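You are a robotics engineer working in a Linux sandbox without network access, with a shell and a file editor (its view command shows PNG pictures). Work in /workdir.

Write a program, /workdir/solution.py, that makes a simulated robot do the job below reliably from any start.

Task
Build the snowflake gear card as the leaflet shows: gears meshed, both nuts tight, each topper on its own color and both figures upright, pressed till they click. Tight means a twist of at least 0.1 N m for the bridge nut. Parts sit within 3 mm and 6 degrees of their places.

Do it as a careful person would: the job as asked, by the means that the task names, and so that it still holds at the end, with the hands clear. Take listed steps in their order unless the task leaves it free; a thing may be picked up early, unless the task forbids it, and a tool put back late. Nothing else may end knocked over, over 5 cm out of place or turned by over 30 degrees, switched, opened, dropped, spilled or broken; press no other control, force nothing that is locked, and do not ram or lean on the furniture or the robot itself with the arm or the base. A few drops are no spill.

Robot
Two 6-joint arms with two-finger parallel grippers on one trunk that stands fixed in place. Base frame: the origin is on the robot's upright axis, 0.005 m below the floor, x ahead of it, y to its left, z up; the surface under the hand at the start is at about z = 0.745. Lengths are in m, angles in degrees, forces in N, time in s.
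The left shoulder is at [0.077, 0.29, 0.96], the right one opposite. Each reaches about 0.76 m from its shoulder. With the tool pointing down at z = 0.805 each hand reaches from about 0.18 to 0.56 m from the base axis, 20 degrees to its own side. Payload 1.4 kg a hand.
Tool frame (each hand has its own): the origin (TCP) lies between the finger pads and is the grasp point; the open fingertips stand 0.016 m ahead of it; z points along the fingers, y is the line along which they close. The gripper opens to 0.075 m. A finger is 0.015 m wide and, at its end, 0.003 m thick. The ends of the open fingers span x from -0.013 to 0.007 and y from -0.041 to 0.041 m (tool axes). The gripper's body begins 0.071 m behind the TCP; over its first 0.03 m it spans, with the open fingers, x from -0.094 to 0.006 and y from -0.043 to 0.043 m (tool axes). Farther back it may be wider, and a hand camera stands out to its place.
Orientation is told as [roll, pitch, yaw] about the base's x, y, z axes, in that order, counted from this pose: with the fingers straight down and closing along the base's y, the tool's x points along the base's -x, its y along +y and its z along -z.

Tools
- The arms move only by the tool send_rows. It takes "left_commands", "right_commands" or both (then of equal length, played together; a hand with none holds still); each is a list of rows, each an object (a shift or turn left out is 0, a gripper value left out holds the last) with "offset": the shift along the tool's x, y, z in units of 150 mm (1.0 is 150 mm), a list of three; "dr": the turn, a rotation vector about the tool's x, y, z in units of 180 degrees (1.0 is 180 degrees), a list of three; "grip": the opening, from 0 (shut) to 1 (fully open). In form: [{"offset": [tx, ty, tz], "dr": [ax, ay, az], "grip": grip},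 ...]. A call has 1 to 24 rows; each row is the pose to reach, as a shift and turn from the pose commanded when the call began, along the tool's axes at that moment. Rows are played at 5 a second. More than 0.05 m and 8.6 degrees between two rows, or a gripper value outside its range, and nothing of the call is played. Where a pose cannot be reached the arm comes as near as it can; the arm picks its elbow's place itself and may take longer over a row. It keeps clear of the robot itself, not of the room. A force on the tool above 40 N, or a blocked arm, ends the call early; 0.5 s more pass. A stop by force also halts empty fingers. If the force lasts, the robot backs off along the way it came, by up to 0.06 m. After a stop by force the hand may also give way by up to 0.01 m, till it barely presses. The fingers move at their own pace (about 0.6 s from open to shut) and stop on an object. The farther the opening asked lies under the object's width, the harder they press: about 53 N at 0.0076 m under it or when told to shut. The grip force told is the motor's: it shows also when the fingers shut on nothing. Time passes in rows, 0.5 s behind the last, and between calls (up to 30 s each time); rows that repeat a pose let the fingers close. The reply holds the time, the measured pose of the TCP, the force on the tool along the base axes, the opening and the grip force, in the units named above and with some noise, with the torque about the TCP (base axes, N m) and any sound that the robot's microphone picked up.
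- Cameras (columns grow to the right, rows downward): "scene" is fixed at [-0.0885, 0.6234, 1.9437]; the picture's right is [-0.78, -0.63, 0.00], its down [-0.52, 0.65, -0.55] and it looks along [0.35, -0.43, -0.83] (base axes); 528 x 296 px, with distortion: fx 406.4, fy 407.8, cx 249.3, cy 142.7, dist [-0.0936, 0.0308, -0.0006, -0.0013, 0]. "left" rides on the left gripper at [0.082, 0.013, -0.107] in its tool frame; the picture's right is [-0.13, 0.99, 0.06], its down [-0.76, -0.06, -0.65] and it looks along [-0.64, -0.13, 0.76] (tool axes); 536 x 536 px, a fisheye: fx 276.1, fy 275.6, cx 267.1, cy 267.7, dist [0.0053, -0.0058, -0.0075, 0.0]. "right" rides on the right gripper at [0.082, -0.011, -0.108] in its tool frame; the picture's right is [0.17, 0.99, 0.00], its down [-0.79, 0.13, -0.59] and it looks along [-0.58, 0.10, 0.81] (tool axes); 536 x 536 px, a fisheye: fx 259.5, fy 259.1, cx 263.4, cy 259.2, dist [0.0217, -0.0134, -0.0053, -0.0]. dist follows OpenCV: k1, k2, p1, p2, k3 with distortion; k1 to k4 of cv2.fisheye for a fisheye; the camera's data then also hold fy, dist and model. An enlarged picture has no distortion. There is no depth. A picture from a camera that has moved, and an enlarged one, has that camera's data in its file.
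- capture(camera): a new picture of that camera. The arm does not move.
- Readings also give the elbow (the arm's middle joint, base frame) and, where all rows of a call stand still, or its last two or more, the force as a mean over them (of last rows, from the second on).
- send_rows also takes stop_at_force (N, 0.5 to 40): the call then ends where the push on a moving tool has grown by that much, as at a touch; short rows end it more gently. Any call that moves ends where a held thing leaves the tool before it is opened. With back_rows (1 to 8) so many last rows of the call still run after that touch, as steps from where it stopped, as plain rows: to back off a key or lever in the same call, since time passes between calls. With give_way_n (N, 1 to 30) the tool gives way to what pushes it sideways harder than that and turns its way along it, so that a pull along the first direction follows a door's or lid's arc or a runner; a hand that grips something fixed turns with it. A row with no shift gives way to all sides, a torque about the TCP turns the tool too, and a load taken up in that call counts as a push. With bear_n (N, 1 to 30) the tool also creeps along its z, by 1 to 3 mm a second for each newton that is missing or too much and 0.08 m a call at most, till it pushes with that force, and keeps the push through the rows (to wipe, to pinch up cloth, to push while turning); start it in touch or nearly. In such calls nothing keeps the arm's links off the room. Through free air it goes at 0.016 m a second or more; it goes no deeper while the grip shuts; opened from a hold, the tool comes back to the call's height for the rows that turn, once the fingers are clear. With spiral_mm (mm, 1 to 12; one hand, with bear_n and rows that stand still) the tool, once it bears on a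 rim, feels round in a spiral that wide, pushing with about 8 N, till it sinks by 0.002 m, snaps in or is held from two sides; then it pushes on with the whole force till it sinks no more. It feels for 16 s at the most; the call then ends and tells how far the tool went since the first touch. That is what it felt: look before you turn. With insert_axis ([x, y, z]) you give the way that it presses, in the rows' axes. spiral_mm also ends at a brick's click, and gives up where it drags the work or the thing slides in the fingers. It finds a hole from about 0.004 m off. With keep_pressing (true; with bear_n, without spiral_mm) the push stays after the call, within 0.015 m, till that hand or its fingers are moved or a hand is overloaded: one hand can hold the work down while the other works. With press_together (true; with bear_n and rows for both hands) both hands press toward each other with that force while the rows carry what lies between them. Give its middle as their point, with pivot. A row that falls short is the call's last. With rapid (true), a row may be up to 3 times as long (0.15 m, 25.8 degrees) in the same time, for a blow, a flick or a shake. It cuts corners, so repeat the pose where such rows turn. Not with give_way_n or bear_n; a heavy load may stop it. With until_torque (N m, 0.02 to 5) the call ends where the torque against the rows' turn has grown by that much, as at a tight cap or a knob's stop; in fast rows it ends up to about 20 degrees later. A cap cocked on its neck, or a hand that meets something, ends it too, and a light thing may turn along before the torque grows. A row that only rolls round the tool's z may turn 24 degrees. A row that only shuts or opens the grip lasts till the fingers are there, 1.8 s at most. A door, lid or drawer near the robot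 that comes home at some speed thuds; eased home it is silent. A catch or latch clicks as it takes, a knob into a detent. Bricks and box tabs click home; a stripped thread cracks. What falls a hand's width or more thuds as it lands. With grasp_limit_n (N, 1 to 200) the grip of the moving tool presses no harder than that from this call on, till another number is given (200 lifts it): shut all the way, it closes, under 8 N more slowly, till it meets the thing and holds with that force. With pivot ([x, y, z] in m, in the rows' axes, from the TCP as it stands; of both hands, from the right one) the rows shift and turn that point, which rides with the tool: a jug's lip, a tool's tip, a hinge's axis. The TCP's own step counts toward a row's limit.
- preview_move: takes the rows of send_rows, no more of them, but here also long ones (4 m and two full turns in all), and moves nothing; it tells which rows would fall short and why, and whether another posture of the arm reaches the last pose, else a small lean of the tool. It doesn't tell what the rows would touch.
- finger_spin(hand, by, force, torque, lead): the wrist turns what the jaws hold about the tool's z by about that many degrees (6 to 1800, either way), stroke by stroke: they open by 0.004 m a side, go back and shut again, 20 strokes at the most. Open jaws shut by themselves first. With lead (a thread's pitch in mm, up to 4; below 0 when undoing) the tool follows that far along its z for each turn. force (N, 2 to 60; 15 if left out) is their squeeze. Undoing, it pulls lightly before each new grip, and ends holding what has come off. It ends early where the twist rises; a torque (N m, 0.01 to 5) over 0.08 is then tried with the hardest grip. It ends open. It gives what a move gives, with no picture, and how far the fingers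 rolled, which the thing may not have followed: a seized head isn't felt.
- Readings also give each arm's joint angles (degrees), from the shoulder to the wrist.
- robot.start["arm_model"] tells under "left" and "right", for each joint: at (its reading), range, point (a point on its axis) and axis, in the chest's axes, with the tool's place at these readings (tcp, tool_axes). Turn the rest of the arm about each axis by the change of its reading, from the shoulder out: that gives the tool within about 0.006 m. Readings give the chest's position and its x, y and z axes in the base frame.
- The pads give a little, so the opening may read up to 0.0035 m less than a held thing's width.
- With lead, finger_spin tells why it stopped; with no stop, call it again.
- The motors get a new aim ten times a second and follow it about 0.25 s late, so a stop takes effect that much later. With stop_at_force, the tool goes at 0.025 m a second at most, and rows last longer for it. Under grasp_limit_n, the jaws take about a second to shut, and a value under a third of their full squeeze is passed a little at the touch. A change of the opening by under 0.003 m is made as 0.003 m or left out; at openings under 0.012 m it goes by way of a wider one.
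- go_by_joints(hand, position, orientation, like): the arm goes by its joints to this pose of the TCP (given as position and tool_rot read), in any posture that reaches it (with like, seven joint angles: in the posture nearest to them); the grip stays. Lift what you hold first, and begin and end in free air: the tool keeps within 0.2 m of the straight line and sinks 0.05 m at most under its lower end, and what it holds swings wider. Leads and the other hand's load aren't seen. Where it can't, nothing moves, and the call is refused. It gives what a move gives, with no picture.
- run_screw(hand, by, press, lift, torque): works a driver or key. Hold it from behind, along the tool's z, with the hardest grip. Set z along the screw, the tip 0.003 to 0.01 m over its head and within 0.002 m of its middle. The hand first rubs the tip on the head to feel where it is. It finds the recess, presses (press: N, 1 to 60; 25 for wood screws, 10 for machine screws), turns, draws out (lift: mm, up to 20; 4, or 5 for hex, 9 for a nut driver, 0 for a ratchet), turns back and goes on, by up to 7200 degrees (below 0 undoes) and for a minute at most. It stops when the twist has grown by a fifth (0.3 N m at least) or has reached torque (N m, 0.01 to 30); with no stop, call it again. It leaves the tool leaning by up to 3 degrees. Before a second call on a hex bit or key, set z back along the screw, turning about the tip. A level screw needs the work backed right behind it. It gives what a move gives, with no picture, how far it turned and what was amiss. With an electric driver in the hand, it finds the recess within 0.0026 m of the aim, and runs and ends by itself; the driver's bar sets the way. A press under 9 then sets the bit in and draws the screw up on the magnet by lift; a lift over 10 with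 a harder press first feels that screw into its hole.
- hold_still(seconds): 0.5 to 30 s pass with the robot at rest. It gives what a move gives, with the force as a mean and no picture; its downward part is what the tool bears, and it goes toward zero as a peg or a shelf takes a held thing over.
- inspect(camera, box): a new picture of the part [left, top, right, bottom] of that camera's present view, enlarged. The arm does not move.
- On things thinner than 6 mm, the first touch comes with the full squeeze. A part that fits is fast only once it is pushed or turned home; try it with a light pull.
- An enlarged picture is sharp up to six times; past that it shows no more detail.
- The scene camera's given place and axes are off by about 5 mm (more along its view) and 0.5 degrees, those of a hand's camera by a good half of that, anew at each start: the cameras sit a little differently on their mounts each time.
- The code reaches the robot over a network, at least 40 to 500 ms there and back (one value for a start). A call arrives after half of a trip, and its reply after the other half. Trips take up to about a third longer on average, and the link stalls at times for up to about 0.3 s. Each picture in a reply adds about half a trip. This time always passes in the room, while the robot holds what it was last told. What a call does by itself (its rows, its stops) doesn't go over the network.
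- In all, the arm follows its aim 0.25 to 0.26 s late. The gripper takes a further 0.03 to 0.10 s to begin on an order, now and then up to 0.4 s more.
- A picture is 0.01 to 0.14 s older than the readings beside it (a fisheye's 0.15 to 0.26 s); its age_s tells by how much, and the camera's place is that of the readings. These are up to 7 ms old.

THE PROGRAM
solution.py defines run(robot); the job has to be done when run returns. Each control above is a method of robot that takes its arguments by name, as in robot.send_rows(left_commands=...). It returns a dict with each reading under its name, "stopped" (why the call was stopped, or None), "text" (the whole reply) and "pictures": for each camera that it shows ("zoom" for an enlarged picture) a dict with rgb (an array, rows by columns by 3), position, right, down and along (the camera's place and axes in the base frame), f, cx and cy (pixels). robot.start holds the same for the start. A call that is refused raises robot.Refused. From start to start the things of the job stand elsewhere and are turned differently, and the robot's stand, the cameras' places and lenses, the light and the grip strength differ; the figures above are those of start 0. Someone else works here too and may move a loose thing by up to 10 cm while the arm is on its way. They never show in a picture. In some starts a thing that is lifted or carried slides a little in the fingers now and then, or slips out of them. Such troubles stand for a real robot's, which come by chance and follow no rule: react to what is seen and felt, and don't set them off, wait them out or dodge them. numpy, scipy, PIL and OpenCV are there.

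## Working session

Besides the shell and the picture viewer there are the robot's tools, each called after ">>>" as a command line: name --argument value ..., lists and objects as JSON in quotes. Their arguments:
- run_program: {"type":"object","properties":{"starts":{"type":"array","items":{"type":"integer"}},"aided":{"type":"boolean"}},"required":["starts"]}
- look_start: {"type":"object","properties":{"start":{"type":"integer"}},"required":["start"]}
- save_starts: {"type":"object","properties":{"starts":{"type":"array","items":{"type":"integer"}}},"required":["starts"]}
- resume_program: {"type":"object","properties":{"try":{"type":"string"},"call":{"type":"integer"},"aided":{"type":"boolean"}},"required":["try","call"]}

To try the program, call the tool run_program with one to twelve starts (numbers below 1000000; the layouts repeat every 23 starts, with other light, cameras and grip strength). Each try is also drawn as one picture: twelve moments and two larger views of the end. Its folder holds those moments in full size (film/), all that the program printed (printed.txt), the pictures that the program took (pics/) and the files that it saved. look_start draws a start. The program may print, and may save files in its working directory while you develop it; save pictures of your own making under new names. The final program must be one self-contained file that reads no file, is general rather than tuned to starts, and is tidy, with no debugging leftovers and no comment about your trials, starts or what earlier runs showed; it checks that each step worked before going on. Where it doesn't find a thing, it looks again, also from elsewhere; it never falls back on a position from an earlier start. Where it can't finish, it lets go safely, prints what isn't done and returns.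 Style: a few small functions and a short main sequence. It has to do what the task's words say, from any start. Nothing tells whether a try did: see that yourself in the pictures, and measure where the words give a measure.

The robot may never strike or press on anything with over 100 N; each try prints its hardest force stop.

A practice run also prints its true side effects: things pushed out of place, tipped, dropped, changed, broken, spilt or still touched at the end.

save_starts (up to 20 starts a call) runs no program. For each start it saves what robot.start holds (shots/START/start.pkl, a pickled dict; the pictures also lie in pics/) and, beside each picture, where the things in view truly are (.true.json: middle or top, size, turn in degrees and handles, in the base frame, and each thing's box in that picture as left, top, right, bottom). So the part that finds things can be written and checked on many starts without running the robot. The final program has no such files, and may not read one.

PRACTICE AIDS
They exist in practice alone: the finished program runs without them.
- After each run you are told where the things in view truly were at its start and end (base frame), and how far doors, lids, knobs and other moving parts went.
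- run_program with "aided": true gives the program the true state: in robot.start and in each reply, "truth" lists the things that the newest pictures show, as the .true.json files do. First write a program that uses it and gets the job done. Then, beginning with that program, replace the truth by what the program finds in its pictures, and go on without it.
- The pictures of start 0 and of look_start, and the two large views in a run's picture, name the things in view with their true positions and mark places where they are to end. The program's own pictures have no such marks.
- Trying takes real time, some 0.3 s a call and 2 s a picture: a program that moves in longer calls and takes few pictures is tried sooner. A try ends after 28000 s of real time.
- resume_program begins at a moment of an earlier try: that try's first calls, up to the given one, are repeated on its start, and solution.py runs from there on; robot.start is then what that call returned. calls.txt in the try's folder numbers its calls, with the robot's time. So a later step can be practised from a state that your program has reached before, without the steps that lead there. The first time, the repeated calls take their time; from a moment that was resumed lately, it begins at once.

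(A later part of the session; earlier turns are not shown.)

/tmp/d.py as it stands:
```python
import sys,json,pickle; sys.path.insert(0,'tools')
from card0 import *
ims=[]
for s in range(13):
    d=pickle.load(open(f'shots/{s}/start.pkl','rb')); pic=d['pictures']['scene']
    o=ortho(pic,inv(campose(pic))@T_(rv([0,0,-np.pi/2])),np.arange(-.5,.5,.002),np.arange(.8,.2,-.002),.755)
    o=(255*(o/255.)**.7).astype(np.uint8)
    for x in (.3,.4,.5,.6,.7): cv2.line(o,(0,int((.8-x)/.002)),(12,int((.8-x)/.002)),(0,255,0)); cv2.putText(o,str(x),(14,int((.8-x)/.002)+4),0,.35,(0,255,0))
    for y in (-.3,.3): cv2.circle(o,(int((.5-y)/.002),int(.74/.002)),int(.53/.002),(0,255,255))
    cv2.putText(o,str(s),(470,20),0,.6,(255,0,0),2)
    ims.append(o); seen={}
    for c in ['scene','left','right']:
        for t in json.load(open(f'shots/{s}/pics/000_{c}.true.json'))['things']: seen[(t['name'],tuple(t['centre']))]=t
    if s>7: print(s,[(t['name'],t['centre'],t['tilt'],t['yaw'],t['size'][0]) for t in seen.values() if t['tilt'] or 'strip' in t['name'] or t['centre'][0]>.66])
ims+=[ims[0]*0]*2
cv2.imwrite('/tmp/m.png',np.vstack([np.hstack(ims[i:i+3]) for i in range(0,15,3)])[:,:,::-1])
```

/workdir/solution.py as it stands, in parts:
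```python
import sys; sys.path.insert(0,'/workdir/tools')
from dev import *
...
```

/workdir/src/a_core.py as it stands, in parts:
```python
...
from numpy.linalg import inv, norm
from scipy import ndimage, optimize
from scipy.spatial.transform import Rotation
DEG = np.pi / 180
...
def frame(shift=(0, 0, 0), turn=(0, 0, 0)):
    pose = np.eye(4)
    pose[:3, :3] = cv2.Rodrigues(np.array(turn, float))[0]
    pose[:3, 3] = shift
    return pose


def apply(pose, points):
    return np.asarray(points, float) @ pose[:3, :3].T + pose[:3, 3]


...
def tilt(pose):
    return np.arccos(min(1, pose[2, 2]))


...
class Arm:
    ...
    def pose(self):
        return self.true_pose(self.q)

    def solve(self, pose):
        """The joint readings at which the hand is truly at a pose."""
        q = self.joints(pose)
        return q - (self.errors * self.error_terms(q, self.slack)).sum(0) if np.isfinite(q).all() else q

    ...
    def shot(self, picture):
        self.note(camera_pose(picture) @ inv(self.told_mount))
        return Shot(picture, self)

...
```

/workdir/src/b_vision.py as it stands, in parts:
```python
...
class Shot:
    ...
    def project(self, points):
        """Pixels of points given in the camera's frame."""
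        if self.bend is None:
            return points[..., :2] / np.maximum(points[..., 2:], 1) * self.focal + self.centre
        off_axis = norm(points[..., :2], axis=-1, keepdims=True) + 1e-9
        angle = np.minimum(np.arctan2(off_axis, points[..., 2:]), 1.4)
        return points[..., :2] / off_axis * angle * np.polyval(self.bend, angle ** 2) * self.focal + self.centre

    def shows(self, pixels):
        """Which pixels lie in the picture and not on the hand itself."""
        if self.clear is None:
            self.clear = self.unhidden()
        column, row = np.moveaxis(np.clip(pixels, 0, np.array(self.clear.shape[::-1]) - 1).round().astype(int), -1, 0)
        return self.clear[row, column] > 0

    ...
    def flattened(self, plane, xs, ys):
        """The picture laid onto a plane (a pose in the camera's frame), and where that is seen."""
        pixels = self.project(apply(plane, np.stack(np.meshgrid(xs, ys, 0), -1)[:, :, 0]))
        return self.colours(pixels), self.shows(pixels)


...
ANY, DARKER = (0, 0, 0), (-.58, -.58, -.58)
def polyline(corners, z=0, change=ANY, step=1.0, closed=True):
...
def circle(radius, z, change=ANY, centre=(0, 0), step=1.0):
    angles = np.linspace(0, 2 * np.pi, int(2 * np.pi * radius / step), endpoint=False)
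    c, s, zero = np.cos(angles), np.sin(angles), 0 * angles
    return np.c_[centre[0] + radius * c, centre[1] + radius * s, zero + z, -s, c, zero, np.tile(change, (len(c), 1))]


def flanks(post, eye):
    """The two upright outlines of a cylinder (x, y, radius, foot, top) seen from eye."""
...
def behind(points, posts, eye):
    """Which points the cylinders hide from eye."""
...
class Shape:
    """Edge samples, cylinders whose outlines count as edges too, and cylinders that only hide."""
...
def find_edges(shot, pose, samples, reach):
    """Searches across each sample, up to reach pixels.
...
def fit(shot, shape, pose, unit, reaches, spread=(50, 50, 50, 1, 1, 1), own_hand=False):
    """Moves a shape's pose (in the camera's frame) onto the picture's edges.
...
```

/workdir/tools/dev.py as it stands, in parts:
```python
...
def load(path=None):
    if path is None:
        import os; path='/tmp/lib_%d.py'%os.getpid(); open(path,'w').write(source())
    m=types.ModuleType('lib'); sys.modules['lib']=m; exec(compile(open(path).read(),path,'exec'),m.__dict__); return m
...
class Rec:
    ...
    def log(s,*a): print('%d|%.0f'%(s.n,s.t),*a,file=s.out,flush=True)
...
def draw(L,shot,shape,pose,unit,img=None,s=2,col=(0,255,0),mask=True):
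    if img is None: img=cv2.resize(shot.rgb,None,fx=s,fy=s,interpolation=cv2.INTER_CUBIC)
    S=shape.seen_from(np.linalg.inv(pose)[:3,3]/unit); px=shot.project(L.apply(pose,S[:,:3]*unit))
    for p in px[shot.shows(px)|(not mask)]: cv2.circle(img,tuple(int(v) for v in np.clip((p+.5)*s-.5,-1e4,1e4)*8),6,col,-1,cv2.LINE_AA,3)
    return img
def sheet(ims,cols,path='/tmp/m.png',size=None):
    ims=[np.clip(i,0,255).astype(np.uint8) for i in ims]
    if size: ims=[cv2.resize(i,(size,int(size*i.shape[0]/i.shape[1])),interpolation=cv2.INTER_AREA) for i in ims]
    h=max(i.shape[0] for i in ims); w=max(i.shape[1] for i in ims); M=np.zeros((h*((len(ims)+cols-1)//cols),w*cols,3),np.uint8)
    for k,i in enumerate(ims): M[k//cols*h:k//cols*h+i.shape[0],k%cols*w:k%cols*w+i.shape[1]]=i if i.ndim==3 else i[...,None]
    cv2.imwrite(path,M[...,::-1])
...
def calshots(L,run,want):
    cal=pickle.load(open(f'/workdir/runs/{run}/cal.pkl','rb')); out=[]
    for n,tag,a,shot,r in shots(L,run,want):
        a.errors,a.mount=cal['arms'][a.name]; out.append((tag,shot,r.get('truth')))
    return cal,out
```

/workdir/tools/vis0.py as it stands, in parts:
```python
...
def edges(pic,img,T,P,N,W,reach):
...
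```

View /tmp/m.png

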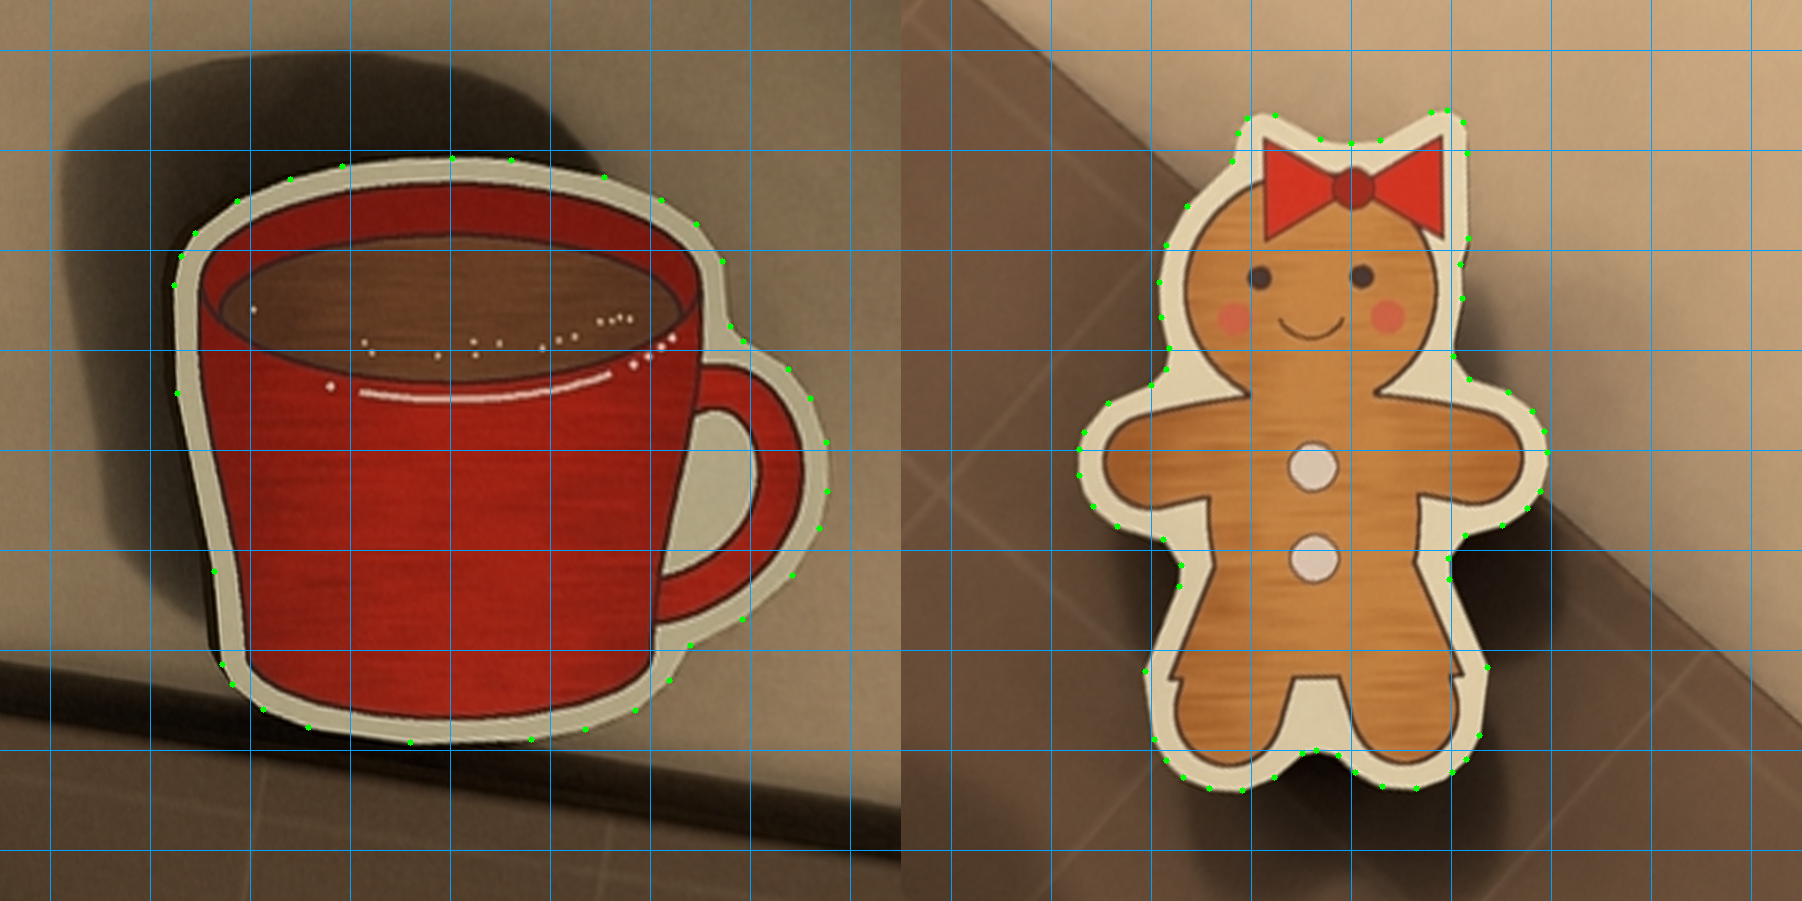

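```bash
cd /workdir && python - <<'E'
import numpy as np
g=np.array([(4.8, 17.0), (4.0, 16.9), (1.4, 15.5), (-1.6, 15.55), (-3.8, 16.8), (-5.2, 16.6), (-6.0, 14.4), (-8.2, 12.2), (-9.2, 10.2), (-9.6, 8), (-9.1, 4.3), (-10.0, 3.2), (-12.2, 2.4), (-13.4, 0.9), (-13.6, -1.2), (-12.9, -2.8), (-11.7, -3.8), (-9.4, -4.4), (-8.4, -6.1), (-10.3, -11.0), (-9.8, -14.4), (-8.4, -16.4), (-6.2, -17.05), (-3.8, -16.4), (-2.4, -15.15), (-0.9, -15.1), (0.6, -16.35), (3, -16.95), (5.0, -16.1), (6.4, -14.2), (6.8, -10.8), (4.75, -6), (5.7, -4.2), (7.6, -3.8), (9.1, -2.6), (9.8, -0.8), (9.6, 1.0), (8.3, 2.65), (5.9, 3.6), (5.1, 4.7), (5.6, 7.6), (5.4, 9.3), (5.8, 10.6), (5.75, 16.2)])
a=np.radians(-.55); R=np.array([[np.cos(a),-np.sin(a)],[np.sin(a),np.cos(a)]])
g=(g+(1.9,0))@R.T
print([tuple(x) for x in g.round(1).tolist()])
import cv2
M=cv2.moments(g.astype(np.float32)); print(M['m10']/M['m00'],M['m01']/M['m00'])
m=np.array([(12.3, 11.3), (10.6, 12.5), (7.7, 13.6), (3.0, 14.5), (0.1, 14.6), (-5.4, 14.2), (-8.0, 13.6), (-10.6, 12.4), (-12.8, 10.8), (-13.4, 9.7), (-13.8, 8.2), (-13.6, 2.8), (-11.8, -6.0), (-11.4, -10.7), (-10.9, -11.7), (-9.4, -13.0), (-7.1, -13.8), (-2.0, -14.6), (4.0, -14.4), (6.8, -14.0), (9.2, -13.0), (11.0, -11.5), (12.0, -9.8), (14.6, -8.4), (17.1, -6.2), (18.4, -3.9), (18.8, -2.0), (18.8, 0.4), (18.0, 2.6), (16.9, 4.0), (14.6, 5.4), (14.0, 6.2), (13.6, 9.4)])
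M=cv2.moments(m.astype(np.float32)); print(M['m10']/M['m00'],M['m01']/M['m00'])
E
cat >> src/b_vision.py <<'E'
def edge_field(shot, plane, unit, half):
    """The picture's edges on a plane, one cell a unit, as complex numbers of twice their angle."""
    spots = (np.arange(-2 * half, 2 * half) - .5) / 2 * unit
    flat, seen = shot.flattened(inv(shot.pose) @ plane, spots, spots)
    flat = cv2.GaussianBlur(np.log(flat + 25), None, .8)
    slope = cv2.Sobel(flat, -1, 1, 0) + 1j * cv2.Sobel(flat, -1, 0, 1)
    field = -(slope ** 2).sum(2) / ((abs(slope) ** 2).sum(2) + .15) * seen
    return field.reshape(2 * half, 2, 2 * half, 2).mean((1, 3))


def matches(field, edges, period):
    """How well edges on a plane match an edge field at each cell, and at which angle."""
    spectrum, scores = fft.fft2(field), []
    angles = np.linspace(0, period, int(period * norm(edges[:, :2], axis=1).mean() / 1.3) + 1, endpoint=False)
    for angle in angles:
        spots, along = ((edges[:, n] + 1j * edges[:, n + 1]) * np.exp(1j * angle) for n in (0, 3))
        pattern = np.zeros_like(field)
        np.add.at(pattern, (spots.imag.round().astype(int), spots.real.round().astype(int)), along ** 2 / len(edges))
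        scores.append(fft.ifft2(spectrum * fft.fft2(pattern).conj()).real)
    return np.max(scores, 0), angles[np.argmax(scores, 0)]


E
sed -i 's/from scipy import ndimage, optimize/from scipy import fft, ndimage, optimize/' src/a_core.py
cat > tools/param.py <<'E'
from dev import *
inv=np.linalg.inv; norm=np.linalg.norm
def refine(L,make,P,free,obs,u,rounds=4):
    """obs: list of [shot,pose,args]"""
    for it in range(rounds):
        rows=[];res=[];ws=[]; n=len(obs); sh=[]
        for i,o in enumerate(obs):
            s,T,args=o; shape=make(P,*args)
            T,share=L.fit(s,shape,T,u,(8,5,3,2) if it==0 else (3,2),(20,20,20,.3,.3,.3)); o[1]=T; sh.append(share)
            eye=inv(T)[:3,3]/u
            def samples(P):
                x=make(P,*args); return np.vstack([x.edges]+[L.flanks(p,eye) for p in x.posts])
            S0=samples(P); m=~L.behind(S0[:,:3],shape.posts+shape.covers,eye)&s.shows(s.project(L.apply(T,S0[:,:3]*u)))
            e,nr,st,rise=L.find_edges(s,T@np.diag([u,u,u,1]),S0[m],4)
            f=lambda pts:((s.project(L.apply(T,pts))-e)*nr).sum(1)
            pts=S0[m,:3]*u; r=f(pts); pull=np.stack([f(pts+.01*a)-r for a in np.eye(3)],1)/.01
            J=np.zeros((len(r),len(free)+7*n))
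            for k,name in enumerate(free):
                for d in(1e-6,-1e-6):
                    S1=samples({**P,name:P[name]+d})
                    if len(S1)==len(S0): J[:,k]=(f(S1[m,:3]*u)-r)/d
            J[:,len(free)+7*i:len(free)+7*i+7]=np.c_[pull,np.cross(pts,pull),-rise]
            rows.append(J);res.append(r-.3*rise);ws.append(np.clip(st/4,0,1))
        J=np.vstack(rows);r=np.concatenate(res);w0=np.concatenate(ws);x=np.zeros(J.shape[1])
        pr=np.r_[np.ones(len(free)),np.tile([.01,.01,.01,100,100,100,40],n)]
        for wd in(4,3,2,1.5,1.5):
            w=w0/(1+((r+J@x)/wd)**2)**2; x=np.linalg.solve(J.T*w@J+np.diag(pr),-J.T@(w*r))
        for k,name in enumerate(free): P[name]=round(P[name]+x[k],3)
        for i,o in enumerate(obs): d=x[len(free)+7*i:]; o[1]=o[1]@L.frame(d[:3],d[3:6])
    print({k:float(round(v,2)) for k,v in P.items()}); print(' share',np.array(sh),'\n bleed',x[len(free)+6::7]+.3)
    return P
E
cat > /tmp/t8.py <<'E'
import sys; sys.path.insert(0,'/workdir/tools')
from param import *
L=load(); from lib import *
cal,S=calshots(L,'013_start0',lambda t:t[0]=='part'); u=cal['unit']
def gear(P,N):
    tooth=[(N+P['rr'],P['wr']),(N+P['rp'],P['wp']),(N+P['ra'],P['wa'])]
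    tooth=np.array([complex(r,-w) for r,w in tooth]+[complex(r,w) for r,w in tooth[::-1]])
    o=np.outer(np.exp(2j*np.pi*np.arange(N)/N),tooth).ravel()
    return Shape([polyline(np.c_[o.real,o.imag],P['h'],step=.9),circle(P['hub'],P['h'],step=.5),circle(P['r3'],P['top'],step=.4),circle(P['r2'],P['z2'],step=.4)],[(0,0,P['hub'],P['h'],14),(0,0,P['r2'],P['z2'],18.2)])
def ring(P): return Shape([circle(P['rt'],P['h'],step=.4),circle(P['hole'],P['h'],step=.3),circle(P['r'],0,step=.8)],[(0,0,P['r'],0,P['h']-.01)])
def topper(P):
    E=[]
    for k in range(6):
        w=np.exp(1j*k*np.pi/3)
        for a,b in[(1,3.6),(6,P['arm'])]+[(P['fork']+1.3*np.exp(s*1j*P['ang']),P['fork']+2.7*np.exp(s*1j*P['ang'])) for s in(1,-1)]:
            for a,b in((a,b),(b,a)):
                n=-1j*(b-a)/abs(b-a)*P['w']; q=np.array([a+n,b+n])*w
                E.append(polyline(np.c_[q.real,q.imag],P['h'],DARKER,.9,False))
    return Shape(E+[circle(P['rt'],P['zt'],step=.7),circle(P['r'],P['z0'],step=.7)],[(0,0,P['r'],P['z0'],P['zt']-.01)])
T=dict(red=11,green=17,yellow=12,blue=18,pink=13,teal=15)
jobs=[('gear',gear,dict(rr=-2.6,wr=1.28,rp=.2,wp=.98,ra=1.85,wa=.5,h=4.65,hub=4.4,r3=1.9,top=18.9,r2=2.65,z2=15.1),'rr wr wp rp ra wa hub r3 h r2 z2'),
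('spacer',ring,dict(rt=6.2,r=6.2,h=9.3,hole=2.65),'r hole h'),('nut',ring,dict(rt=9.05,r=9.2,h=9.3,hole=2.65),'r hole h'),
('topper',topper,dict(arm=8.2,fork=4.5,ang=.785,w=.42,h=8.9,rt=10.43,zt=8.6,r=10.43,z0=3.6),'fork ang w zt r z0')]
ims=[]
for key,make,P,free in jobs:
    obs=[];tt=[]
    for t,s,_ in S:
        if key not in t[1]: continue
        args=(T[t[1].split()[0]],) if key=='gear' else ()
        E=make(P,*args).edges; E=E[abs(E[:,2]-P['h'])<.5]
        plane=frame((*t[2][:2],751.5+P['h']*u)); F=edge_field(s,plane,u,40)
        sc,an=matches(F,E,2*np.pi/args[0] if args else np.pi/3 if key=='topper' else 0)
        sc[:22]=sc[-22:]=0; sc[:,:22]=sc[:,-22:]=0
        r,c=np.unravel_index(sc.argmax(),sc.shape); tt.append((t[1],sc.max()))
        obs.append([s,inv(s.pose)@plane@frame(np.array([c-40,r-40,-P['h']])*u,Z*an[r,c]),args])
    print(key,np.array([x[1] for x in tt])); refine(L,make,P,free.split(),obs,u)
    for i,(s,Tc,args) in enumerate(obs):
        W=s.pose@Tc; print('  ',tt[i][0],W[:3,3],'tilt %.1f'%(tilt(W)/DEG),end='\n' if i%3==2 else '')
        if i in(1,2,5):
            im=draw(L,s,make(P,*args),Tc,u,s=2); c=(s.project(apply(Tc,(0,0,8)))*2).astype(int).clip(300,772); ims.append(im[c[1]-300:c[1]+300,c[0]-300:c[0]+300][::-1,::-1])
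sheet(ims,4,size=480)
E
python /tmp/t8.py
```

```text
[(6.9, 16.9), (6.1, 16.8), (3.4, 15.5), (0.4, 15.5), (-1.7, 16.8), (-3.1, 16.6), (-4.0, 14.4), (-6.2, 12.3), (-7.2, 10.3), (-7.6, 8.1), (-7.2, 4.4), (-8.1, 3.3), (-10.3, 2.5), (-11.5, 1.0), (-11.7, -1.1), (-11.0, -2.7), (-9.8, -3.7), (-7.5, -4.3), (-6.6, -6.0), (-8.5, -10.9), (-8.0, -14.3), (-6.7, -16.3), (-4.5, -17.0), (-2.1, -16.4), (-0.6, -15.1), (0.9, -15.1), (2.3, -16.4), (4.7, -17.0), (6.7, -16.2), (8.2, -14.3), (8.6, -10.9), (6.6, -6.1), (7.6, -4.3), (9.5, -3.9), (11.0, -2.7), (11.7, -0.9), (11.5, 0.9), (10.2, 2.6), (7.8, 3.5), (7.0, 4.6), (7.6, 7.5), (7.4, 9.2), (7.8, 10.5), (7.8, 16.1)]
0.1874092961938999 -0.5681104585239871
1.4183768430618668 0.11936559315844468
gear [0.41 0.41 0.45 0.6  0.5  0.49 0.51 0.45 0.47 0.52 0.47 0.49 0.55 0.47 0.51 0.38 0.43 0.44]
{'rr': -2.65, 'wr': 1.51, 'rp': -0.11, 'wp': 1.27, 'ra': 1.7, 'wa': 0.55, 'h': 4.76, 'hub': 4.59, 'r3': 2.0, 'top': 18.9, 'r2': 2.68, 'z2': 15.03}
 share [0.93 0.95 0.94 0.96 0.98 0.97 0.96 0.96 0.97 0.97 0.96 0.99 0.98 0.97 0.98 0.95 0.97 0.98] 
 bleed [0.3  0.3  0.28 0.25 0.3  0.27 0.24 0.28 0.26 0.28 0.3  0.27 0.29 0.3  0.28 0.27 0.28 0.26]
   red gear [400.94 138.22 755.63] tilt 0.1   red gear [398.9  137.09 755.38] tilt 0.3   red gear [400.14 139.99 754.41] tilt 0.4
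   pink gear [543.19 223.58 754.18] tilt 0.3   pink gear [542.66 222.18 754.21] tilt 0.2   pink gear [542.8  224.73 753.28] tilt 0.2
   yellow gear [466.23 240.47 755.44] tilt 0.2   yellow gear [464.33 238.44 754.81] tilt 0.3   yellow gear [464.3  241.43 754.08] tilt 0.3
   teal gear [446.15 353.16 755.92] tilt 0.3   teal gear [447.18 349.62 754.61] tilt 0.4   teal gear [446.41 352.33 753.92] tilt 0.4
   blue gear [604.57 365.92 753.21] tilt 0.4   blue gear [603.86 367.33 754.59] tilt 0.4   blue gear [604.79 366.76 752.62] tilt 0.3
   green gear [317.03 395.35 755.59] tilt 0.4   green gear [317.04 393.71 755.07] tilt 0.5   green gear [316.64 397.38 754.51] tilt 0.5
spacer [0.87 0.74 0.94 0.73 0.66 0.73]
{'rt': 6.2, 'r': 6.17, 'h': 9.39, 'hole': 2.66}
 share [1.   0.93 0.92 0.97 0.95 0.95] 
 bleed [0.35 0.29 0.37 0.26 0.23 0.23]
   steel spacer [ 456.2  -231.75  750.87] tilt 0.3   steel spacer [ 456.18 -231.5   751.53] tilt 0.3   steel spacer [ 456.51 -230.63  753.21] tilt 0.3
   steel spacer [432.27 406.21 745.96] tilt 7.6   steel spacer [431.58 406.94 746.88] tilt 0.8   steel spacer [431.2  407.41 747.11] tilt 0.5
nut [0.74 0.79 0.95]
{'rt': 9.05, 'r': 9.09, 'h': 9.51, 'hole': 2.59}
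 share [0.97 0.68 0.86] 
 bleed [0.49 0.21 0.06]
   bridge nut [ 408.96 -264.88  753.95] tilt 0.8   bridge nut [ 409.4  -265.06  752.37] tilt 2.5   bridge nut [ 414.85 -266.65  750.  ] tilt 0.4
topper [0.51 0.53 0.55 0.57 0.55 0.55 0.6  0.56 0.53 0.55 0.49 0.54 0.52 0.52 0.55 0.52 0.56 0.52]
{'arm': 8.2, 'fork': 4.72, 'ang': 0.82, 'w': 0.41, 'h': 8.9, 'rt': 10.43, 'zt': 8.73, 'r': 10.58, 'z0': 4.01}
 share [0.95 0.92 0.95 0.93 0.93 0.97 0.98 0.89 0.95 0.92 0.86 0.93 0.98 0.97 0.97 0.95 0.97 0.98] 
 bleed [0.23 0.27 0.18 0.25 0.32 0.1  0.31 0.38 0.15 0.29 0.28 0.33 0.14 0.15 0.23 0.28 0.3  0.29]
   teal snowflake topper [ 595.75 -257.75  746.73] tilt 0.4   teal snowflake topper [ 596.07 -256.67  747.14] tilt 0.2   teal snowflake topper [ 596.42 -258.27  749.78] tilt 0.5
   blue snowflake topper [ 529.56 -231.18  746.83] tilt 0.3   blue snowflake topper [ 529.64 -229.38  748.49] tilt 0.2   blue snowflake topper [ 531.91 -231.25  750.35] tilt 0.2
   red snowflake topper [ 419.31 -208.37  749.99] tilt 4.1   red snowflake topper [ 420.19 -205.8   750.25] tilt 0.6   red snowflake topper [ 422.35 -207.28  752.4 ] tilt 0.0
   pink snowflake topper [589.46 -49.59 747.54] tilt 0.4   pink snowflake topper [588.54 -48.67 746.02] tilt 0.2   pink snowflake topper [590.23 -50.22 750.3 ] tilt 0.1
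   green snowflake topper [606.19  37.46 748.  ] tilt 0.4   green snowflake topper [605.9   40.85 750.4 ] tilt 0.4   green snowflake topper [604.66  36.28 750.13] tilt 0.1
   yellow snowflake topper [367.74  84.35 750.9 ] tilt 1.4   yellow snowflake topper [369.68  84.56 750.97] tilt 0.3   yellow snowflake topper [368.42  82.35 751.17] tilt 0.1
```

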